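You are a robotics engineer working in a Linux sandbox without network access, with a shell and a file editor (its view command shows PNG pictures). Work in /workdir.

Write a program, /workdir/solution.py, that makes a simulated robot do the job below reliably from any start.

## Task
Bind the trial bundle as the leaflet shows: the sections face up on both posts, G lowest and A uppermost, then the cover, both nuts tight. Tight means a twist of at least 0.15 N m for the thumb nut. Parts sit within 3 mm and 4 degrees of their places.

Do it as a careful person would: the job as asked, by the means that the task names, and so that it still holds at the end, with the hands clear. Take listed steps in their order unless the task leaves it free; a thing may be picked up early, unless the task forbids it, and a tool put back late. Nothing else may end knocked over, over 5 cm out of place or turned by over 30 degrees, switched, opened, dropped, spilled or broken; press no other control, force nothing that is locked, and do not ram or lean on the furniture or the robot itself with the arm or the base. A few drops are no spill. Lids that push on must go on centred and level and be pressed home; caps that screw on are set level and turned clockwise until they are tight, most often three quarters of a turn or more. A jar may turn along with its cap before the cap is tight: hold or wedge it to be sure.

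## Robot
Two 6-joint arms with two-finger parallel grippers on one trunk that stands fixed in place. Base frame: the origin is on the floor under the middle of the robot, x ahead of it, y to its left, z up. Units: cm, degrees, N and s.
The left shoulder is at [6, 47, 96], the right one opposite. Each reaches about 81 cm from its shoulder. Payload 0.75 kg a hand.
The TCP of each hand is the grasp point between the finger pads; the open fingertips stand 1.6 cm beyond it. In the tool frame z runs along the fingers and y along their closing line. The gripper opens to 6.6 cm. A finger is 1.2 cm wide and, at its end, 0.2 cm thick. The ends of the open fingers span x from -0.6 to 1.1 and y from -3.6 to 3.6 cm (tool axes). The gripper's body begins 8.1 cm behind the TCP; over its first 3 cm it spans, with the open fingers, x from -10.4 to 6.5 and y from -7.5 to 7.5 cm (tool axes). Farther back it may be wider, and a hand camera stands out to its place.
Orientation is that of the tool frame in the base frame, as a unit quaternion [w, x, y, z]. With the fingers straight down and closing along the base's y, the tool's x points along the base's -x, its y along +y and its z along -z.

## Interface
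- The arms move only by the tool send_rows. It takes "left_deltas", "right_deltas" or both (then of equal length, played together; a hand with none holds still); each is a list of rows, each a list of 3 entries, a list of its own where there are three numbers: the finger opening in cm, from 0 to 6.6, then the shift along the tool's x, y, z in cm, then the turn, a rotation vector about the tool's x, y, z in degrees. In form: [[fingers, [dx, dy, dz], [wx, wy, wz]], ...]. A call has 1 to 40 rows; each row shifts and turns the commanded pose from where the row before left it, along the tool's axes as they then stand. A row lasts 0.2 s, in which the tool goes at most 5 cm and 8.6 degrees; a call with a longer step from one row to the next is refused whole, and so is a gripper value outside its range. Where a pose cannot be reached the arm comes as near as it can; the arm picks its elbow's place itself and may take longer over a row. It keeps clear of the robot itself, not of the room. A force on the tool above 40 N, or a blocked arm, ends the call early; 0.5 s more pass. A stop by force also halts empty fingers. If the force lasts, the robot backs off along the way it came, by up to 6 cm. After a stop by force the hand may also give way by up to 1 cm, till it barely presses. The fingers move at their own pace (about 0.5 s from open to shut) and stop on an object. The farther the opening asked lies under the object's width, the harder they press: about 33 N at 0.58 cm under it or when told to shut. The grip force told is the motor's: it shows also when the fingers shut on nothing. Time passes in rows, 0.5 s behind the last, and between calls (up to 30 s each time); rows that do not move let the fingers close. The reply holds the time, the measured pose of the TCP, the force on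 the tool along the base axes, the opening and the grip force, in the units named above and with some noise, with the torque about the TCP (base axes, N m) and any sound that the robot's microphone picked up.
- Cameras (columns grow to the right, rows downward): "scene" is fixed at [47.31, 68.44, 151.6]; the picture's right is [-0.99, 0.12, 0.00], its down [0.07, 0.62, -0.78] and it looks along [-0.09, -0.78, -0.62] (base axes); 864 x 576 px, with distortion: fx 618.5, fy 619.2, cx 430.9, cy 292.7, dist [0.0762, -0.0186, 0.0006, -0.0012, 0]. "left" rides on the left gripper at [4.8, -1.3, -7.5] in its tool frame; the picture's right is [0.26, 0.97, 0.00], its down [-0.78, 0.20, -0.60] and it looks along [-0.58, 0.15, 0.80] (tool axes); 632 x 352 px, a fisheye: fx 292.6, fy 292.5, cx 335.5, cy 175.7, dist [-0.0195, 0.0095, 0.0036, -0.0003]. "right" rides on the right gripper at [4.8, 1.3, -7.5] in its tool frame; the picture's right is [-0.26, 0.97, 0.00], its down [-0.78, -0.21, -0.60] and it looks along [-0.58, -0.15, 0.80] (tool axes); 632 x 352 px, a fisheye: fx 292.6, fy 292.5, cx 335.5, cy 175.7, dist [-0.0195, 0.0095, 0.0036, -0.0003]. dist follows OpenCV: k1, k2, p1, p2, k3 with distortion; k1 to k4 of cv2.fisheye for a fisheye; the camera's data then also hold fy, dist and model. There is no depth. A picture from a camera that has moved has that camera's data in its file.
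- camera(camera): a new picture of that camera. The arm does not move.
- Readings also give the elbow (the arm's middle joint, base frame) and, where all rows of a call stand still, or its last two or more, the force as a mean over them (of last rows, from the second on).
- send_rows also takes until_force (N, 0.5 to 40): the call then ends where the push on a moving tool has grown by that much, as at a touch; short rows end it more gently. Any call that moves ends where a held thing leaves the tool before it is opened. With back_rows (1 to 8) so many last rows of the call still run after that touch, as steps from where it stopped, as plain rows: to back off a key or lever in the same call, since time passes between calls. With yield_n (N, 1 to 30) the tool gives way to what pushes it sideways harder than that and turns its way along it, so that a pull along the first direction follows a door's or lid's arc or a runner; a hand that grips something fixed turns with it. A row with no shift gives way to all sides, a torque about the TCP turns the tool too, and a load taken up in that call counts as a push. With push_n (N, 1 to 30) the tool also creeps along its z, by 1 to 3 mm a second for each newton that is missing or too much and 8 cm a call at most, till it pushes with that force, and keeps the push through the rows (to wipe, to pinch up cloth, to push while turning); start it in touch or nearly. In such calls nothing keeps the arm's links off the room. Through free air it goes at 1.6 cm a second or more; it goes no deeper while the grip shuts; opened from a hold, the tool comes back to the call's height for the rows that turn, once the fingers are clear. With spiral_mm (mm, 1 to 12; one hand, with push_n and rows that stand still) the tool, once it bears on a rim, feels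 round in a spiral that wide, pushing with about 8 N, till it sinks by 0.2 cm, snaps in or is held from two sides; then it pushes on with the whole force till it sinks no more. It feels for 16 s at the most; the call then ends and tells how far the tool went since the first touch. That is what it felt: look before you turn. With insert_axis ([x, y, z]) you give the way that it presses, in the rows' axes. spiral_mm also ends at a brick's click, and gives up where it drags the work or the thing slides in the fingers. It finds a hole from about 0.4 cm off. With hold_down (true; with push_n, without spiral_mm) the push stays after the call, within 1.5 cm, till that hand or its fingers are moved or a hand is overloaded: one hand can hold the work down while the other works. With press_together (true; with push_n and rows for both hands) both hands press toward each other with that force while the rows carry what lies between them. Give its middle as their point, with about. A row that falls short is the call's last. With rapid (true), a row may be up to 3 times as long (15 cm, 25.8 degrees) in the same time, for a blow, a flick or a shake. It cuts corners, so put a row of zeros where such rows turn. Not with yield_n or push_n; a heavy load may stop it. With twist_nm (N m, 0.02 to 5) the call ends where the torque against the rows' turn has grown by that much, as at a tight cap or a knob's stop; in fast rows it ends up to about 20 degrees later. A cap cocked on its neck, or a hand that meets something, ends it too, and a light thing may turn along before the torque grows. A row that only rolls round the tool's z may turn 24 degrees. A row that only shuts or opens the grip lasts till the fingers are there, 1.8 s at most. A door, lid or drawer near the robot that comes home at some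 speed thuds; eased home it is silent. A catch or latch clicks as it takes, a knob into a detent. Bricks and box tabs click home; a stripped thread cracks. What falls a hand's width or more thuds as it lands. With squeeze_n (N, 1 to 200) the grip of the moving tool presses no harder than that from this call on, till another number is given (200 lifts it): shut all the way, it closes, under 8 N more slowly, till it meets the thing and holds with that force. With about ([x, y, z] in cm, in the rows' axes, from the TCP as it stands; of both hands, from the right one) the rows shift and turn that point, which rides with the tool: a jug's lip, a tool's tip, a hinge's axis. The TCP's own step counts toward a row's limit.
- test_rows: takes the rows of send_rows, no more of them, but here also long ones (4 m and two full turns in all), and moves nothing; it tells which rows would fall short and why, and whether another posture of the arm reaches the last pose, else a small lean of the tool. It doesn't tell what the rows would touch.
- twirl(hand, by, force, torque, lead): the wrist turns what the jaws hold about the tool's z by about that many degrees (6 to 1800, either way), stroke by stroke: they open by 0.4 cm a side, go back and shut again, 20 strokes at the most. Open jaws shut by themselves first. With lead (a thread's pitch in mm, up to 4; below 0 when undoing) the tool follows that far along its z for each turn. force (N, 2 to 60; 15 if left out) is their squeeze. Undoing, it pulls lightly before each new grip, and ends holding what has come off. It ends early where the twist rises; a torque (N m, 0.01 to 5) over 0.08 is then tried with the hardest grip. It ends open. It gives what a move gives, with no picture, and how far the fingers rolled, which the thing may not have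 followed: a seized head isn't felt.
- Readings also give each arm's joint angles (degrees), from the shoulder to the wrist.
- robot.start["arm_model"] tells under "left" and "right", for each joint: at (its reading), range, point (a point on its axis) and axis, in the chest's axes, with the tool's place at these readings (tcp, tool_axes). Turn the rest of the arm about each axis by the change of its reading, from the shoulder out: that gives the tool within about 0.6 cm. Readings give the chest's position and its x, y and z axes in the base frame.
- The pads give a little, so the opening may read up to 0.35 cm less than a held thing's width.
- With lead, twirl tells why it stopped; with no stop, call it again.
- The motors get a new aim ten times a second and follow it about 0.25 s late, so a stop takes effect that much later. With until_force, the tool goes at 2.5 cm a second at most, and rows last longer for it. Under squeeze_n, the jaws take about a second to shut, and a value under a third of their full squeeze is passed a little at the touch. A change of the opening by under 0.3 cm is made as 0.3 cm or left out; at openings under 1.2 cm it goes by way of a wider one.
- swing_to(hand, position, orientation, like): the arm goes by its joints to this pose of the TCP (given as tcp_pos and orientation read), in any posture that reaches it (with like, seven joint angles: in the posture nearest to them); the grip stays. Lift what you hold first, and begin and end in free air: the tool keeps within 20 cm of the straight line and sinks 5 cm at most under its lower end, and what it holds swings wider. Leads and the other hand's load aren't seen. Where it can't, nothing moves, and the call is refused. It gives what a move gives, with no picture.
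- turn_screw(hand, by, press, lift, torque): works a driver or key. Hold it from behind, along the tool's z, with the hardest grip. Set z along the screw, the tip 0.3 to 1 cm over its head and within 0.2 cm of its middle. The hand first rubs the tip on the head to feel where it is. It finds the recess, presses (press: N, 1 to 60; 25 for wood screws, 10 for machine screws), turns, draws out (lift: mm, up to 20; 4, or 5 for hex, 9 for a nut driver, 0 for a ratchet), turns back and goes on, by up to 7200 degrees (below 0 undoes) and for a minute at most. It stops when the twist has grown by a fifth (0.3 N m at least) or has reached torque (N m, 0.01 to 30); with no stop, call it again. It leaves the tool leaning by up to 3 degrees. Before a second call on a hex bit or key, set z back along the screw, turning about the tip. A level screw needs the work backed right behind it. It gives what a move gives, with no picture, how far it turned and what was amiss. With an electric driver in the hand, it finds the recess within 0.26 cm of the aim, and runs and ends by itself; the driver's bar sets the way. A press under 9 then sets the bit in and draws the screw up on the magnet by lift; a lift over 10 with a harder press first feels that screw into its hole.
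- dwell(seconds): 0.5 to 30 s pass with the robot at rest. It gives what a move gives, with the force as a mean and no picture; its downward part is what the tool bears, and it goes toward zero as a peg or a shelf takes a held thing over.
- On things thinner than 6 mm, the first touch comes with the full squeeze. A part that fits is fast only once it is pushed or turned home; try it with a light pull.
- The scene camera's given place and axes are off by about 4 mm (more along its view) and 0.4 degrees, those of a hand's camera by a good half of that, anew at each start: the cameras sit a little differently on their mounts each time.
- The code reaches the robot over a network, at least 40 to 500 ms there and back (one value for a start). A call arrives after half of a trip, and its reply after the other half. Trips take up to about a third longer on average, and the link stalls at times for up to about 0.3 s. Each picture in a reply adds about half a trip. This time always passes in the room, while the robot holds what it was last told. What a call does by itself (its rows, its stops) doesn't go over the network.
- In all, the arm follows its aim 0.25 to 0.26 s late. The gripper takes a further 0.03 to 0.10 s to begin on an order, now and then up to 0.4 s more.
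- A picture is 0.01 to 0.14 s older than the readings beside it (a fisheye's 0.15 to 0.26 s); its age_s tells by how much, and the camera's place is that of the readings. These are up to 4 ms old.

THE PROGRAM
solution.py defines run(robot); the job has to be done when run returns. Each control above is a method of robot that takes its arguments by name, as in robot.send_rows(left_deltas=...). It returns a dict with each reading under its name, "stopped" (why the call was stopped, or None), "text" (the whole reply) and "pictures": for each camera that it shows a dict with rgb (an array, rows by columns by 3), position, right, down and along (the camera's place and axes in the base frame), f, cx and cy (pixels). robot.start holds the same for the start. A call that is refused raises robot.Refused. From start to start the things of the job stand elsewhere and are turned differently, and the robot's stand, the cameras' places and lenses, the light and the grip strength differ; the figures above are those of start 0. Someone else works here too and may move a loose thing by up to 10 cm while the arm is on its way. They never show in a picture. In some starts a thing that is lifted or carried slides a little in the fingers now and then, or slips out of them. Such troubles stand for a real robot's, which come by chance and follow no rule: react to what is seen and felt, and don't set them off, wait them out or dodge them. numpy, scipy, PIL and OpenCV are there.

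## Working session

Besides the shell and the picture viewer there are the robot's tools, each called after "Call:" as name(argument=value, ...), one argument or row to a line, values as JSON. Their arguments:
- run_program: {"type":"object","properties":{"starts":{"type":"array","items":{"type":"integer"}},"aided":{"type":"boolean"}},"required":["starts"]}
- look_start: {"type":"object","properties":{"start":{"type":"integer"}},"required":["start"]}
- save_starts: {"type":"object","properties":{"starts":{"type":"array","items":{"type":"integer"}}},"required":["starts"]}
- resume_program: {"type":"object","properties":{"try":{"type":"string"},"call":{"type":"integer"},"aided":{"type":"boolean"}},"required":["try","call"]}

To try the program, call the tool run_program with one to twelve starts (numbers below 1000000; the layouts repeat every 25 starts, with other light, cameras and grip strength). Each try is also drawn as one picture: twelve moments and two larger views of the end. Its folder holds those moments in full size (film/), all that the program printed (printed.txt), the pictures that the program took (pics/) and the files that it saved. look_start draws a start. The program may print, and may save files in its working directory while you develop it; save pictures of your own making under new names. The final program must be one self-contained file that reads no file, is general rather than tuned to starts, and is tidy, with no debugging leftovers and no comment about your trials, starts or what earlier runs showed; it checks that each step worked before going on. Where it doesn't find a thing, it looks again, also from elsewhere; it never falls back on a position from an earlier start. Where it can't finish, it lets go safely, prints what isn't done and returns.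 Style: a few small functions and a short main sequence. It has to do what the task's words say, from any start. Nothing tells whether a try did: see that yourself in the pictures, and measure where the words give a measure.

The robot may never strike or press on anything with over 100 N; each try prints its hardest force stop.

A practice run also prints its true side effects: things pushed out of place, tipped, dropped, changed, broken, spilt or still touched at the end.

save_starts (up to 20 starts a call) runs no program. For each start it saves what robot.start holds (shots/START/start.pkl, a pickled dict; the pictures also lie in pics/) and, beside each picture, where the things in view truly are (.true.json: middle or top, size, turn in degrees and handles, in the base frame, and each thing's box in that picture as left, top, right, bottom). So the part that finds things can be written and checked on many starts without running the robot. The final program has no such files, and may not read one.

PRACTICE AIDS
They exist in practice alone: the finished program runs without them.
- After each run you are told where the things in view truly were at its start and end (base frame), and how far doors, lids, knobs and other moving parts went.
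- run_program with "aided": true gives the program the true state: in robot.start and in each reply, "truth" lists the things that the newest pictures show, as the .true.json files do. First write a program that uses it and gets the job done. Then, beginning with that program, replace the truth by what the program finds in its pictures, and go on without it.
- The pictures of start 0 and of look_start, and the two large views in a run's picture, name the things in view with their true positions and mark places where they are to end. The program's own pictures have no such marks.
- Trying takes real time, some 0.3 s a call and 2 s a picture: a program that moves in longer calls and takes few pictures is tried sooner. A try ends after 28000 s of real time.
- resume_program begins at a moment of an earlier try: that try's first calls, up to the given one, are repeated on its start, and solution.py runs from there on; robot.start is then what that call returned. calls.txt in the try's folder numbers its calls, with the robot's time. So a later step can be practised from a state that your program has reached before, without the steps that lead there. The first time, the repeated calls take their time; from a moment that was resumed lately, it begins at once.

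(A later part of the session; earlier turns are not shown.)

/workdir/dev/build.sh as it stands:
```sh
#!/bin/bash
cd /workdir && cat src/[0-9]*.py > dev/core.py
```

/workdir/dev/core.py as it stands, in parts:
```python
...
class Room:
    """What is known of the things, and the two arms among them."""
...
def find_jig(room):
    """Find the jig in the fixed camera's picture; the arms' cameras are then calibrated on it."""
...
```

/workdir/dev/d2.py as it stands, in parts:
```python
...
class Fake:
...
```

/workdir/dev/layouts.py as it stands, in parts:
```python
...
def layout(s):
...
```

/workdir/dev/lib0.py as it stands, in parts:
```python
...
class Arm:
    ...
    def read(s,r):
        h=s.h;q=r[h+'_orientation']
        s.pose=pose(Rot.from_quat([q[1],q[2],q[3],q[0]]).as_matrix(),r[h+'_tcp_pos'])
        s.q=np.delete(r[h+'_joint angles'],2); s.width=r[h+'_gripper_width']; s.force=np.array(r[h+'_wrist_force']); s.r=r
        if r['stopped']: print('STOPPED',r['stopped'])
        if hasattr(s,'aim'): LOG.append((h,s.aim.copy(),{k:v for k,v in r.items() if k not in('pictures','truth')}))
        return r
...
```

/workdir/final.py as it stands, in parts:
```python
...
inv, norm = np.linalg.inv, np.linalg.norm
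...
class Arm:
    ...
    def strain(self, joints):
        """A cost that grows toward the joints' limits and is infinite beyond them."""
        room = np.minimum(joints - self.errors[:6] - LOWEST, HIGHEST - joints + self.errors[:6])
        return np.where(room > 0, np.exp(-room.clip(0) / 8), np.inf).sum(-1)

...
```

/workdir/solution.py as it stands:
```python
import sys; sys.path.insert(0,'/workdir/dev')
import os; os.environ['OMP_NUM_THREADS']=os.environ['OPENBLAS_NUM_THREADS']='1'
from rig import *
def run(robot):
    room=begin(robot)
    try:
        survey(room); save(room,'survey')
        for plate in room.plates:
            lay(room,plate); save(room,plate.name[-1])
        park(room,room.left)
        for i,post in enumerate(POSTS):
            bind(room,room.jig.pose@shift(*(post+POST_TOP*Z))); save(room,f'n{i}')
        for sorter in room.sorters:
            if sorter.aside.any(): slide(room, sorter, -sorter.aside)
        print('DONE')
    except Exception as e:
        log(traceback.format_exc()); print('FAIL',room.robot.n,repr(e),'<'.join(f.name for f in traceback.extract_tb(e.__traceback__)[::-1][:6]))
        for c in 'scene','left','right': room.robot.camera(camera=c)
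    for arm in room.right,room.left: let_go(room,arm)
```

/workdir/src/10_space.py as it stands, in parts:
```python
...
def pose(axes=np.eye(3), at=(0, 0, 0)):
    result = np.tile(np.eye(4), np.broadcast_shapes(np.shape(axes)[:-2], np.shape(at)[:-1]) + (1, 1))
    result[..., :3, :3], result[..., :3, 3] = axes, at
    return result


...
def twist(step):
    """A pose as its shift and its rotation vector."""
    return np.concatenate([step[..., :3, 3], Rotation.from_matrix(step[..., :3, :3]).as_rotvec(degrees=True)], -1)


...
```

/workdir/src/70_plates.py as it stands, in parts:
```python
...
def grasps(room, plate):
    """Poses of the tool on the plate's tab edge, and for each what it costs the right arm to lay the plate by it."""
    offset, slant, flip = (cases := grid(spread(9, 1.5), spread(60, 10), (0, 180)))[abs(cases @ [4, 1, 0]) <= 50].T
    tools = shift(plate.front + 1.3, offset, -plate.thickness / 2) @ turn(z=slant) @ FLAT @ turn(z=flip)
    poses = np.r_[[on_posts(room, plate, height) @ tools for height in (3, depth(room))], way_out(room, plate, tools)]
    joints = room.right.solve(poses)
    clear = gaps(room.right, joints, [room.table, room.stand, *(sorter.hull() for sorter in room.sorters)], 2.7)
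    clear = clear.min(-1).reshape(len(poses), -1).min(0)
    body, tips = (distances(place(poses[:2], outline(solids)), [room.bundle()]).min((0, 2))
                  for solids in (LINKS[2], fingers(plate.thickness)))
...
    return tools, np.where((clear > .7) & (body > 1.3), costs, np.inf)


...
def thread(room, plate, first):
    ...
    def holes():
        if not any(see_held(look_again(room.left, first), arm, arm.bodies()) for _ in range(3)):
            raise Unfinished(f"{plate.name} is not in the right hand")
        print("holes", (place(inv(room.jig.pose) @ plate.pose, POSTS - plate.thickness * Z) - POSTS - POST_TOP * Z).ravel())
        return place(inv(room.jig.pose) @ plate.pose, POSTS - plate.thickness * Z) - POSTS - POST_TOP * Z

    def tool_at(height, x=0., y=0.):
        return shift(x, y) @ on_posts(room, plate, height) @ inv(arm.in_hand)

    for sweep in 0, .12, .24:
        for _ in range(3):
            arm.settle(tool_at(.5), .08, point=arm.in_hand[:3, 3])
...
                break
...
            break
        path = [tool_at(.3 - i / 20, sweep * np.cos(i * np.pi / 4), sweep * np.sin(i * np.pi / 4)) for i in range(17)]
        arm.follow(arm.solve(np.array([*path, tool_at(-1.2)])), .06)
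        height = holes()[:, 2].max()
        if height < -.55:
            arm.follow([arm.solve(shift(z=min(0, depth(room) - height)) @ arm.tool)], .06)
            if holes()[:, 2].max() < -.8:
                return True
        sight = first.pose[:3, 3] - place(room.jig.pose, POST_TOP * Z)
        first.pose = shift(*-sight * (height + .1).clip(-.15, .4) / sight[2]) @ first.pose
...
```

```bash
cd /workdir && cat > dev/ed.py <<'EOF'
def sub(path,a,b,count=1):
    path='/workdir/src/'+path if '/' not in path else path
    s=open(path).read(); assert s.count(a)==count,(path,a,s.count(a)); open(path,'w').write(s.replace(a,b))
EOF
cd dev && python3 - <<'EOF'
from ed import sub
sub('70_plates.py','''    costs = 3 * room.right.strain(joints).max(0) + abs(offset) / 3 + abs(slant) / 40 + (2.5 - clear).clip(0) - 2 * tips.clip(None, 0)
''','''    costs = (3 * room.right.strain(joints).max(0) + abs(offset) / 3 + np.maximum(abs(slant) / 40, (slant / 36) ** 2)
             + (2.5 - clear).clip(0) - 2 * tips.clip(None, 0))
''')
sub('70_plates.py','''            if norm(holes()[:, :2], axis=1).max() < .14:
                break
        path''','''            if arm.halt or norm(holes()[:, :2], axis=1).max() < .14:
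                break
        if arm.halt:
            break
        path''')
EOF
cd ..; dev/build.sh && cat dev/final.py && python3 dev/final.py && wc -l final.py && python3 -m pyflakes final.py 2>&1 | head; awk 'length>130' final.py | wc -l; grep -n "print(" final.py
```

```text
"""strip the debug lines -> /workdir/final.py"""
import re
L=[l for l in open('/workdir/dev/core.py') if not re.match(r'\s*(print\("[a-z]+",|LOG\.)',l) and not l.rstrip().endswith('# dbg')]
s=re.sub(r'\n{4,}','\n\n\n',''.join(L)).rstrip()+'\n'
open('/workdir/final.py','w').write(s); compile(s,'final','exec'); print(len(s.splitlines()),'lines;',[l.strip()[:30] for l in s.splitlines() if 'print' in l or 'LOG' in l])
1591 lines; ['print("The bundle is bound.")', 'print(f"Stopped, as {reason}. ']
1591 final.py
python3.13: No module named pyflakes
5
1585:        print("The bundle is bound.")
1588:        print(f"Stopped, as {reason}. Not in place: {', '.join(left_over)}.")
```

```bash
cd /workdir && cp final.py solution.py && mkdir -p keep && cp final.py keep/final_042.py && head -30 solution.py
```

```text
"""Bind the trial bundle: seven sections and the cover onto two posts, then both thumb nuts."""
from contextlib import suppress
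from copy import copy
from itertools import combinations, permutations, product

import cv2
import numpy as np
from scipy.linalg import block_diag
from scipy.optimize import least_squares, linear_sum_assignment
from scipy.sparse.csgraph import dijkstra
from scipy.spatial import ConvexHull
from scipy.spatial.transform import Rotation

# ---------------------------------------------------------------- poses (4 x 4, cm and degrees)

inv, norm = np.linalg.inv, np.linalg.norm
X, Y, Z = np.eye(3)


def pose(axes=np.eye(3), at=(0, 0, 0)):
    result = np.tile(np.eye(4), np.broadcast_shapes(np.shape(axes)[:-2], np.shape(at)[:-1]) + (1, 1))
    result[..., :3, :3], result[..., :3, 3] = axes, at
    return result


def shift(x=0., y=0., z=0.):
    return pose(at=np.stack(np.broadcast_arrays(x, y, z), -1))


def turn(x=0., y=0., z=0.):
```

Call:
run_program(
  starts=[104,105,106,111,112,113,114,115,117,118,122,123],
)

```text
start 104: the program ran to its end; ended at 1489 s after 666 calls; force stops 0; side effects: none; picture: runs/042_start104/film.png
truly, at the start (base frame, cm): costs section middle [44.4, 4.7, 83.5], turned -145.0 degrees; exhibits section middle [52.2, -45.3, 83.5], turned -35.0 degrees; letters section middle [38.1, 13.7, 83.5], turned -145.0 degrees; reports section middle [45.9, -54.3, 83.5], turned -35.0 degrees; statements section middle [47.6, 0.2, 83.5], turned -145.0 degrees; orders section middle [49.1, -49.8, 83.5], turned -35.0 degrees; pleadings section middle [41.3, 9.2, 83.5], turned -145.0 degrees; front cover middle [42.7, -58.8, 83.1], turned -35.0 degrees; thumb nut middle [31.6, -11.5, 74.6], turned -71.0 degrees; thumb nut middle [29.5, -24.7, 74.6], turned 165.0 degrees; paper sorter middle [42.8, 7.0, 76.5], turned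 -55.0 degrees; paper sorter middle [47.5, -52.0, 76.5], turned -125.0 degrees; back board middle [43.5, -20.0, 82.7], turned -90.0 degrees
truly, at the end (base frame, cm): costs section middle [42.9, -20.0, 80.5], turned -89.0 degrees; exhibits section middle [42.9, -20.0, 81.0], turned -89.0 degrees; letters section middle [42.9, -19.9, 81.5], turned -90.0 degrees; reports section middle [42.9, -19.9, 82.2], turned -90.0 degrees; statements section middle [42.9, -19.9, 82.8], turned -90.0 degrees; orders section middle [42.9, -19.9, 83.4], turned -90.0 degrees; pleadings section middle [42.9, -19.9, 83.8], turned -90.0 degrees; front cover middle [43.6, -19.9, 84.2], turned -90.0 degrees; thumb nut middle [49.8, -23.9, 84.9], turned -129.0 degrees; thumb nut middle [49.8, -15.9, 84.9], turned 100.0 degrees
The bundle is bound.

start 105: the program ran to its end; ended at 1408 s after 717 calls; force stops 0; side effects: none; picture: runs/042_start105/film.png
truly, at the start (base frame, cm): costs section middle [43.3, 4.8, 83.5], turned -157.0 degrees; exhibits section middle [35.0, -49.9, 83.5], turned 34.0 degrees; letters section middle [39.0, 14.9, 83.5], turned -157.0 degrees; reports section middle [41.1, -59.1, 83.5], turned 34.0 degrees; statements section middle [45.4, -0.3, 83.5], turned -157.0 degrees; orders section middle [38.1, -54.5, 83.5], turned 34.0 degrees; pleadings section middle [41.1, 9.8, 83.5], turned -157.0 degrees; front cover middle [44.2, -63.6, 83.1], turned 34.0 degrees; thumb nut middle [32.2, -13.2, 74.6], turned 69.0 degrees; thumb nut middle [37.5, -38.7, 74.6], turned 156.0 degrees; paper sorter middle [42.2, 7.3, 76.5], turned -67.0 degrees; back board middle [48.5, -25.0, 82.7], turned -90.0 degrees
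truly, at the end (base frame, cm): costs section middle [47.9, -25.1, 80.5], turned -90.0 degrees; exhibits section middle [47.9, -25.1, 81.0], turned -90.0 degrees; letters section middle [47.9, -25.0, 81.6], turned -90.0 degrees; reports section middle [47.8, -25.0, 82.2], turned -90.0 degrees; statements section middle [47.9, -25.1, 82.8], turned -90.0 degrees; orders section middle [47.9, -25.1, 83.4], turned -90.0 degrees; pleadings section middle [47.9, -25.0, 83.8], turned -90.0 degrees; front cover middle [48.6, -25.0, 84.2], turned -90.0 degrees; thumb nut middle [54.7, -29.1, 85.0], turned -89.0 degrees; thumb nut middle [54.8, -21.1, 84.9], turned 6.0 degrees
The bundle is bound.

start 106: the program ran to its end; ended at 1668 s after 910 calls; force stops 0; side effects: none; picture: runs/042_start106/film.png
truly, at the start (base frame, cm): costs section middle [40.3, 3.9, 83.5], turned -149.0 degrees; exhibits section middle [51.3, -43.1, 83.5], turned -2.0 degrees; letters section middle [34.6, 13.3, 83.5], turned -149.0 degrees; reports section middle [51.1, -54.1, 83.5], turned -2.0 degrees; statements section middle [43.2, -0.8, 83.5], turned -149.0 degrees; orders section middle [51.2, -48.6, 83.5], turned -2.0 degrees; pleadings section middle [37.5, 8.6, 83.5], turned -149.0 degrees; front cover middle [50.9, -59.6, 83.1], turned -2.0 degrees; thumb nut middle [38.1, -23.7, 74.6], turned 37.0 degrees; thumb nut middle [37.6, -36.0, 74.6], turned 97.0 degrees; back board middle [48.5, -25.0, 82.7], turned -90.0 degrees; paper sorter middle [38.9, 6.2, 76.5], turned -59.0 degrees; leaflet middle [76.2, -28.6, 87.3], turned -97.0 degrees; paper sorter middle [51.1, -51.4, 76.5], turned -92.0 degrees
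truly, at the end (base frame, cm): costs section middle [47.9, -25.0, 80.5], turned -90.0 degrees; exhibits section middle [47.9, -25.0, 81.0], turned -90.0 degrees; letters section middle [47.9, -25.0, 81.5], turned -90.0 degrees; reports section middle [47.9, -24.9, 82.2], turned -90.0 degrees; statements section middle [48.0, -25.0, 82.8], turned -90.0 degrees; orders section middle [47.9, -25.0, 83.4], turned -90.0 degrees; pleadings section middle [47.9, -25.0, 83.8], turned -90.0 degrees; front cover middle [48.6, -24.9, 84.2], turned -90.0 degrees; thumb nut middle [54.8, -28.9, 84.9], turned -15.0 degrees; thumb nut middle [54.8, -20.9, 84.9], turned -132.0 degrees
The bundle is bound.

start 111: the program ran to its end; ended at 1669 s after 869 calls; force stops 0; side effects: none; picture: runs/042_start111/film.png
truly, at the start (base frame, cm): costs section middle [41.9, 3.9, 83.5], turned -178.0 degrees; exhibits section middle [58.3, -42.7, 83.5], turned 19.0 degrees; letters section middle [41.5, 14.9, 83.5], turned -178.0 degrees; reports section middle [61.8, -53.2, 83.5], turned 19.0 degrees; statements section middle [42.2, -1.6, 83.5], turned -178.0 degrees; orders section middle [60.0, -48.0, 83.5], turned 19.0 degrees; pleadings section middle [41.7, 9.4, 83.5], turned -178.0 degrees; front cover middle [63.5, -58.4, 83.1], turned 19.0 degrees; thumb nut middle [43.2, -14.7, 74.6], turned -59.0 degrees; thumb nut middle [43.7, -7.2, 74.6], turned 62.0 degrees; paper sorter middle [41.8, 6.6, 76.5], turned -88.0 degrees
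truly, at the end (base frame, cm): costs section middle [52.9, -19.9, 80.4], turned -90.0 degrees; exhibits section middle [52.8, -19.9, 80.9], turned -90.0 degrees; letters section middle [52.8, -20.0, 81.5], turned -91.0 degrees; reports section middle [52.8, -19.9, 82.2], turned -91.0 degrees; statements section middle [52.9, -20.0, 82.8], turned -91.0 degrees; orders section middle [52.8, -19.8, 83.4], turned -91.0 degrees; pleadings section middle [52.8, -20.0, 83.8], turned -90.0 degrees; front cover middle [53.5, -19.9, 84.2], turned -90.0 degrees; thumb nut middle [59.7, -24.0, 84.9], turned -174.0 degrees; thumb nut middle [59.7, -16.0, 84.9], turned 157.0 degrees
The bundle is bound.

start 112: the program ran to its end; ended at 1696 s after 714 calls; force stops 0; side effects: none; picture: runs/042_start112/film.png
truly, at the start (base frame, cm): costs section middle [43.0, 12.0, 83.5], turned -180.0 degrees; exhibits section middle [35.1, -39.5, 83.5], turned 25.0 degrees; letters section middle [43.0, 23.0, 83.5], turned -180.0 degrees; reports section middle [39.7, -49.5, 83.5], turned 25.0 degrees; statements section middle [43.1, 6.5, 83.5], turned -180.0 degrees; orders section middle [37.4, -44.5, 83.5], turned 25.0 degrees; pleadings section middle [43.0, 17.5, 83.5], turned -180.0 degrees; front cover middle [42.1, -54.5, 83.1], turned 25.0 degrees; thumb nut middle [26.7, -26.8, 74.6], turned 46.0 degrees; thumb nut middle [18.3, -4.2, 74.6], turned -104.0 degrees; back board middle [38.5, -15.0, 82.7], turned -90.0 degrees; paper sorter middle [43.0, 14.8, 76.5], turned -90.0 degrees
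truly, at the end (base frame, cm): costs section middle [37.8, -14.9, 80.5], turned -91.0 degrees; exhibits section middle [37.8, -14.9, 81.0], turned -91.0 degrees; letters section middle [37.8, -14.9, 81.6], turned -90.0 degrees; reports section middle [37.8, -14.9, 82.2], turned -90.0 degrees; statements section middle [37.8, -15.0, 82.8], turned -90.0 degrees; orders section middle [37.8, -15.0, 83.4], turned -90.0 degrees; pleadings section middle [37.8, -14.9, 83.8], turned -91.0 degrees; front cover middle [38.6, -15.0, 84.2], turned -90.0 degrees; thumb nut middle [44.7, -11.0, 84.9], turned -11.0 degrees; thumb nut middle [44.7, -19.0, 84.9], turned 33.0 degrees
The bundle is bound.

start 113: the program ran to its end; ended at 1588 s after 812 calls; force stops 0; side effects: none; picture: runs/042_start113/film.png
truly, at the start (base frame, cm): costs section middle [39.6, 18.2, 83.5], turned 154.0 degrees; exhibits section middle [52.2, -34.0, 83.5], turned 6.0 degrees; letters section middle [44.4, 28.1, 83.5], turned 154.0 degrees; reports section middle [53.3, -45.0, 83.5], turned 6.0 degrees; statements section middle [37.2, 13.2, 83.5], turned 154.0 degrees; orders section middle [52.8, -39.5, 83.5], turned 6.0 degrees; pleadings section middle [42.0, 23.1, 83.5], turned 154.0 degrees; front cover middle [53.9, -50.4, 83.1], turned 6.0 degrees; thumb nut middle [33.4, -7.8, 74.6], turned -97.0 degrees; thumb nut middle [36.0, -22.8, 74.6], turned -71.0 degrees; paper sorter middle [40.8, 20.6, 76.5], turned -116.0 degrees; paper sorter middle [53.1, -42.2, 76.5], turned -84.0 degrees
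truly, at the end (base frame, cm): costs section middle [47.8, -10.0, 80.4], turned -90.0 degrees; exhibits section middle [47.8, -10.1, 80.9], turned -90.0 degrees; letters section middle [47.8, -9.9, 81.5], turned -91.0 degrees; reports section middle [47.8, -10.0, 82.2], turned -91.0 degrees; statements section middle [47.8, -10.1, 82.8], turned -90.0 degrees; orders section middle [47.8, -10.1, 83.4], turned -90.0 degrees; pleadings section middle [47.8, -10.0, 83.8], turned -90.0 degrees; front cover middle [48.5, -9.9, 84.2], turned -91.0 degrees; thumb nut middle [54.7, -14.1, 84.9], turned -167.0 degrees; thumb nut middle [54.7, -6.1, 84.9], turned 116.0 degrees
The bundle is bound.

start 114: the program ran to its end; ended at 1443 s after 669 calls; force stops 0; side effects: none; picture: runs/042_start114/film.png
truly, at the start (base frame, cm): costs section middle [43.0, 7.1, 83.5], turned 147.0 degrees; exhibits section middle [41.6, -40.7, 83.5], turned -20.0 degrees; letters section middle [49.0, 16.3, 83.5], turned 147.0 degrees; reports section middle [37.9, -51.1, 83.5], turned -20.0 degrees; statements section middle [39.9, 2.5, 83.5], turned 147.0 degrees; orders section middle [39.7, -45.9, 83.5], turned -20.0 degrees; pleadings section middle [46.0, 11.7, 83.5], turned 147.0 degrees; front cover middle [36.1, -56.3, 83.1], turned -20.0 degrees; thumb nut middle [34.3, -15.5, 74.6], turned -54.0 degrees; thumb nut middle [28.9, -22.8, 74.6], turned 153.0 degrees; back board middle [43.5, -20.0, 82.7], turned -90.0 degrees; paper sorter middle [44.5, 9.4, 76.5], turned -123.0 degrees; paper sorter middle [38.8, -48.5, 76.5], turned -110.0 degrees
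truly, at the end (base frame, cm): costs section middle [42.8, -20.1, 80.5], turned -90.0 degrees; exhibits section middle [42.8, -20.1, 81.0], turned -90.0 degrees; letters section middle [42.8, -19.9, 81.5], turned -91.0 degrees; reports section middle [42.8, -19.9, 82.2], turned -91.0 degrees; statements section middle [42.8, -20.1, 82.8], turned -91.0 degrees; orders section middle [42.8, -20.0, 83.4], turned -90.0 degrees; pleadings section middle [42.8, -20.0, 83.8], turned -90.0 degrees; front cover middle [43.6, -20.1, 84.2], turned -90.0 degrees; thumb nut middle [49.7, -24.1, 84.9], turned -152.0 degrees; thumb nut middle [49.7, -16.1, 84.9], turned 90.0 degrees
The bundle is bound.

start 115: the program ran to its end; ended at 18 s after 13 calls; force stops 0; side effects: none; picture: runs/042_start115/film.png
truly, at the start (base frame, cm): costs section middle [47.6, 12.5, 83.5], turned -152.0 degrees; exhibits section middle [44.9, -35.5, 83.5], turned -5.0 degrees; letters section middle [42.4, 22.2, 83.5], turned -152.0 degrees; reports section middle [44.0, -46.4, 83.5], turned -5.0 degrees; statements section middle [50.2, 7.6, 83.5], turned -152.0 degrees; orders section middle [44.4, -40.9, 83.5], turned -5.0 degrees; pleadings section middle [45.0, 17.3, 83.5], turned -152.0 degrees; front cover middle [43.5, -51.9, 83.1], turned -5.0 degrees; thumb nut middle [29.0, -18.4, 74.6], turned -76.0 degrees; thumb nut middle [33.4, -2.5, 74.6], turned -19.0 degrees; back board middle [43.5, -15.0, 82.7], turned -90.0 degrees; paper sorter middle [46.3, 14.9, 76.5], turned -62.0 degrees; paper sorter middle [44.2, -43.7, 76.5], turned -95.0 degrees; leaflet middle [72.6, -14.3, 87.3], turned -94.0 degrees
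truly, at the end (base frame, cm): costs section middle [47.6, 12.5, 83.5], turned -152.0 degrees; exhibits section middle [44.9, -35.5, 83.5], turned -5.0 degrees; letters section middle [42.4, 22.2, 83.5], turned -152.0 degrees; reports section middle [44.0, -46.4, 83.5], turned -5.0 degrees; statements section middle [50.2, 7.6, 83.5], turned -152.0 degrees; orders section middle [44.4, -40.9, 83.5], turned -5.0 degrees; pleadings section middle [45.0, 17.3, 83.5], turned -152.0 degrees; front cover middle [43.5, -51.9, 83.1], turned -5.0 degrees; thumb nut middle [29.0, -18.4, 74.6], turned -76.0 degrees; thumb nut middle [33.4, -2.5, 74.6], turned -19.0 degrees
Stopped, as the jig is not in sight. Not in place: section G, section F, section E, section D, section C, section B, section A, cover, a nut, a nut.

start 117: the program ran to its end; ended at 1651 s after 800 calls; force stops 0; side effects: none; picture: runs/042_start117/film.png
truly, at the start (base frame, cm): costs section middle [39.0, 6.1, 83.5], turned 158.0 degrees; exhibits section middle [49.0, -42.0, 83.5], turned -30.0 degrees; letters section middle [43.3, 16.2, 83.5], turned 158.0 degrees; reports section middle [43.5, -51.5, 83.5], turned -30.0 degrees; statements section middle [36.9, 1.0, 83.5], turned 158.0 degrees; orders section middle [46.2, -46.8, 83.5], turned -30.0 degrees; pleadings section middle [41.1, 11.2, 83.5], turned 158.0 degrees; front cover middle [40.8, -56.3, 83.1], turned -30.0 degrees; thumb nut middle [28.3, -17.5, 74.6], turned 178.0 degrees; thumb nut middle [31.8, -23.1, 74.6], turned -36.0 degrees; back board middle [43.5, -20.0, 82.7], turned -90.0 degrees; paper sorter middle [40.1, 8.6, 76.5], turned -112.0 degrees; paper sorter middle [44.9, -49.2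, 76.5], turned -120.0 degrees; leaflet middle [73.1, -29.4, 87.3], turned -83.0 degrees
truly, at the end (base frame, cm): costs section middle [42.8, -20.0, 80.5], turned -90.0 degrees; exhibits section middle [42.9, -20.2, 81.0], turned -90.0 degrees; letters section middle [42.9, -20.1, 81.5], turned -90.0 degrees; reports section middle [42.8, -20.1, 82.2], turned -90.0 degrees; statements section middle [42.9, -20.0, 82.8], turned -90.0 degrees; orders section middle [42.9, -20.1, 83.4], turned -90.0 degrees; pleadings section middle [42.8, -20.1, 83.8], turned -90.0 degrees; front cover middle [43.6, -20.1, 84.2], turned -90.0 degrees; thumb nut middle [49.8, -24.1, 84.9], turned 155.0 degrees; thumb nut middle [49.8, -16.1, 84.9], turned -124.0 degrees
The bundle is bound.

start 118: the program ran to its end; ended at 1716 s after 799 calls; force stops 0; side effects: none; picture: runs/042_start118/film.png
truly, at the start (base frame, cm): costs section middle [36.7, 11.2, 83.5], turned 179.0 degrees; exhibits section middle [47.3, -35.1, 83.5], turned -32.0 degrees; letters section middle [36.9, 22.2, 83.5], turned 179.0 degrees; reports section middle [41.5, -44.4, 83.5], turned -32.0 degrees; statements section middle [36.7, 5.7, 83.5], turned 179.0 degrees; orders section middle [44.4, -39.8, 83.5], turned -32.0 degrees; pleadings section middle [36.8, 16.7, 83.5], turned 179.0 degrees; front cover middle [38.6, -49.1, 83.1], turned -32.0 degrees; thumb nut middle [45.1, 0.7, 74.6], turned 108.0 degrees; thumb nut middle [31.3, -3.2, 74.6], turned 147.0 degrees; back board middle [48.5, -15.0, 82.7], turned -90.0 degrees; paper sorter middle [36.8, 14.0, 76.5], turned -91.0 degrees; paper sorter middle [42.9, -42.1, 76.5], turned -122.0 degrees
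truly, at the end (base frame, cm): costs section middle [47.8, -14.8, 80.5], turned -91.0 degrees; exhibits section middle [47.8, -14.7, 81.0], turned -91.0 degrees; letters section middle [47.8, -14.9, 81.5], turned -90.0 degrees; reports section middle [47.8, -14.9, 82.2], turned -90.0 degrees; statements section middle [47.8, -14.9, 82.8], turned -90.0 degrees; orders section middle [47.8, -14.9, 83.4], turned -90.0 degrees; pleadings section middle [47.8, -14.9, 83.8], turned -90.0 degrees; front cover middle [48.6, -14.9, 84.2], turned -90.0 degrees; thumb nut middle [54.7, -10.9, 84.9], turned 58.0 degrees; thumb nut middle [54.7, -18.9, 84.9], turned 134.0 degrees
The bundle is bound.

start 122: the program ran to its end; ended at 1748 s after 721 calls; force stops 0; side effects: none; picture: runs/042_start122/film.png
truly, at the start (base frame, cm): costs section middle [49.6, 8.7, 83.5], turned 171.0 degrees; exhibits section middle [43.1, -42.6, 83.5], turned 37.0 degrees; letters section middle [51.3, 19.5, 83.5], turned 171.0 degrees; reports section middle [49.8, -51.4, 83.5], turned 37.0 degrees; statements section middle [48.7, 3.2, 83.5], turned 171.0 degrees; orders section middle [46.5, -47.0, 83.5], turned 37.0 degrees; pleadings section middle [50.4, 14.1, 83.5], turned 171.0 degrees; front cover middle [53.1, -55.8, 83.1], turned 37.0 degrees; thumb nut middle [42.1, -4.4, 74.6], turned 55.0 degrees; thumb nut middle [31.4, -11.5, 74.6], turned 6.0 degrees; paper sorter middle [48.1, -49.2, 76.5], turned -53.0 degrees; paper sorter middle [50.0, 11.4, 76.5], turned -99.0 degrees
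truly, at the end (base frame, cm): costs section middle [42.9, -19.9, 80.5], turned -90.0 degrees; exhibits section middle [42.9, -19.9, 81.0], turned -90.0 degrees; letters section middle [42.9, -19.9, 81.6], turned -90.0 degrees; reports section middle [42.9, -19.9, 82.2], turned -90.0 degrees; statements section middle [42.9, -19.9, 82.8], turned -90.0 degrees; orders section middle [42.9, -19.8, 83.4], turned -90.0 degrees; pleadings section middle [42.9, -19.9, 83.8], turned -90.0 degrees; front cover middle [43.6, -19.9, 84.2], turned -90.0 degrees; thumb nut middle [49.8, -15.9, 84.9], turned 61.0 degrees; thumb nut middle [49.8, -23.9, 85.0], turned 14.0 degrees
The bundle is bound.

start 123: the program ran to its end; ended at 1448 s after 715 calls; force stops 0; side effects: none; picture: runs/042_start123/film.png
truly, at the start (base frame, cm): costs section middle [44.2, 14.5, 83.5], turned -179.0 degrees; exhibits section middle [46.1, -39.5, 83.5], turned 13.0 degrees; letters section middle [43.9, 25.5, 83.5], turned -179.0 degrees; reports section middle [48.6, -50.2, 83.5], turned 13.0 degrees; statements section middle [44.3, 9.0, 83.5], turned -179.0 degrees; orders section middle [47.3, -44.8, 83.5], turned 13.0 degrees; pleadings section middle [44.1, 20.0, 83.5], turned -179.0 degrees; front cover middle [49.9, -55.5, 83.1], turned 13.0 degrees; thumb nut middle [31.6, -25.4, 74.6], turned 154.0 degrees; thumb nut middle [36.2, -13.9, 74.6], turned 75.0 degrees; paper sorter middle [48.0, -47.5, 76.5], turned -77.0 degrees; paper sorter middle [44.1, 17.3, 76.5], turned -89.0 degrees
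truly, at the end (base frame, cm): costs section middle [47.8, -15.0, 80.5], turned -90.0 degrees; exhibits section middle [47.8, -14.9, 80.9], turned -90.0 degrees; letters section middle [47.8, -15.1, 81.5], turned -90.0 degrees; reports section middle [47.8, -15.0, 82.2], turned -90.0 degrees; statements section middle [47.8, -15.0, 82.8], turned -90.0 degrees; orders section middle [47.8, -15.0, 83.4], turned -90.0 degrees; pleadings section middle [47.7, -14.9, 83.8], turned -90.0 degrees; front cover middle [48.5, -14.9, 84.2], turned -90.0 degrees; thumb nut middle [54.7, -19.0, 84.9], turned -59.0 degrees; thumb nut middle [54.7, -11.0, 84.9], turned -45.0 degrees
The bundle is bound.
```

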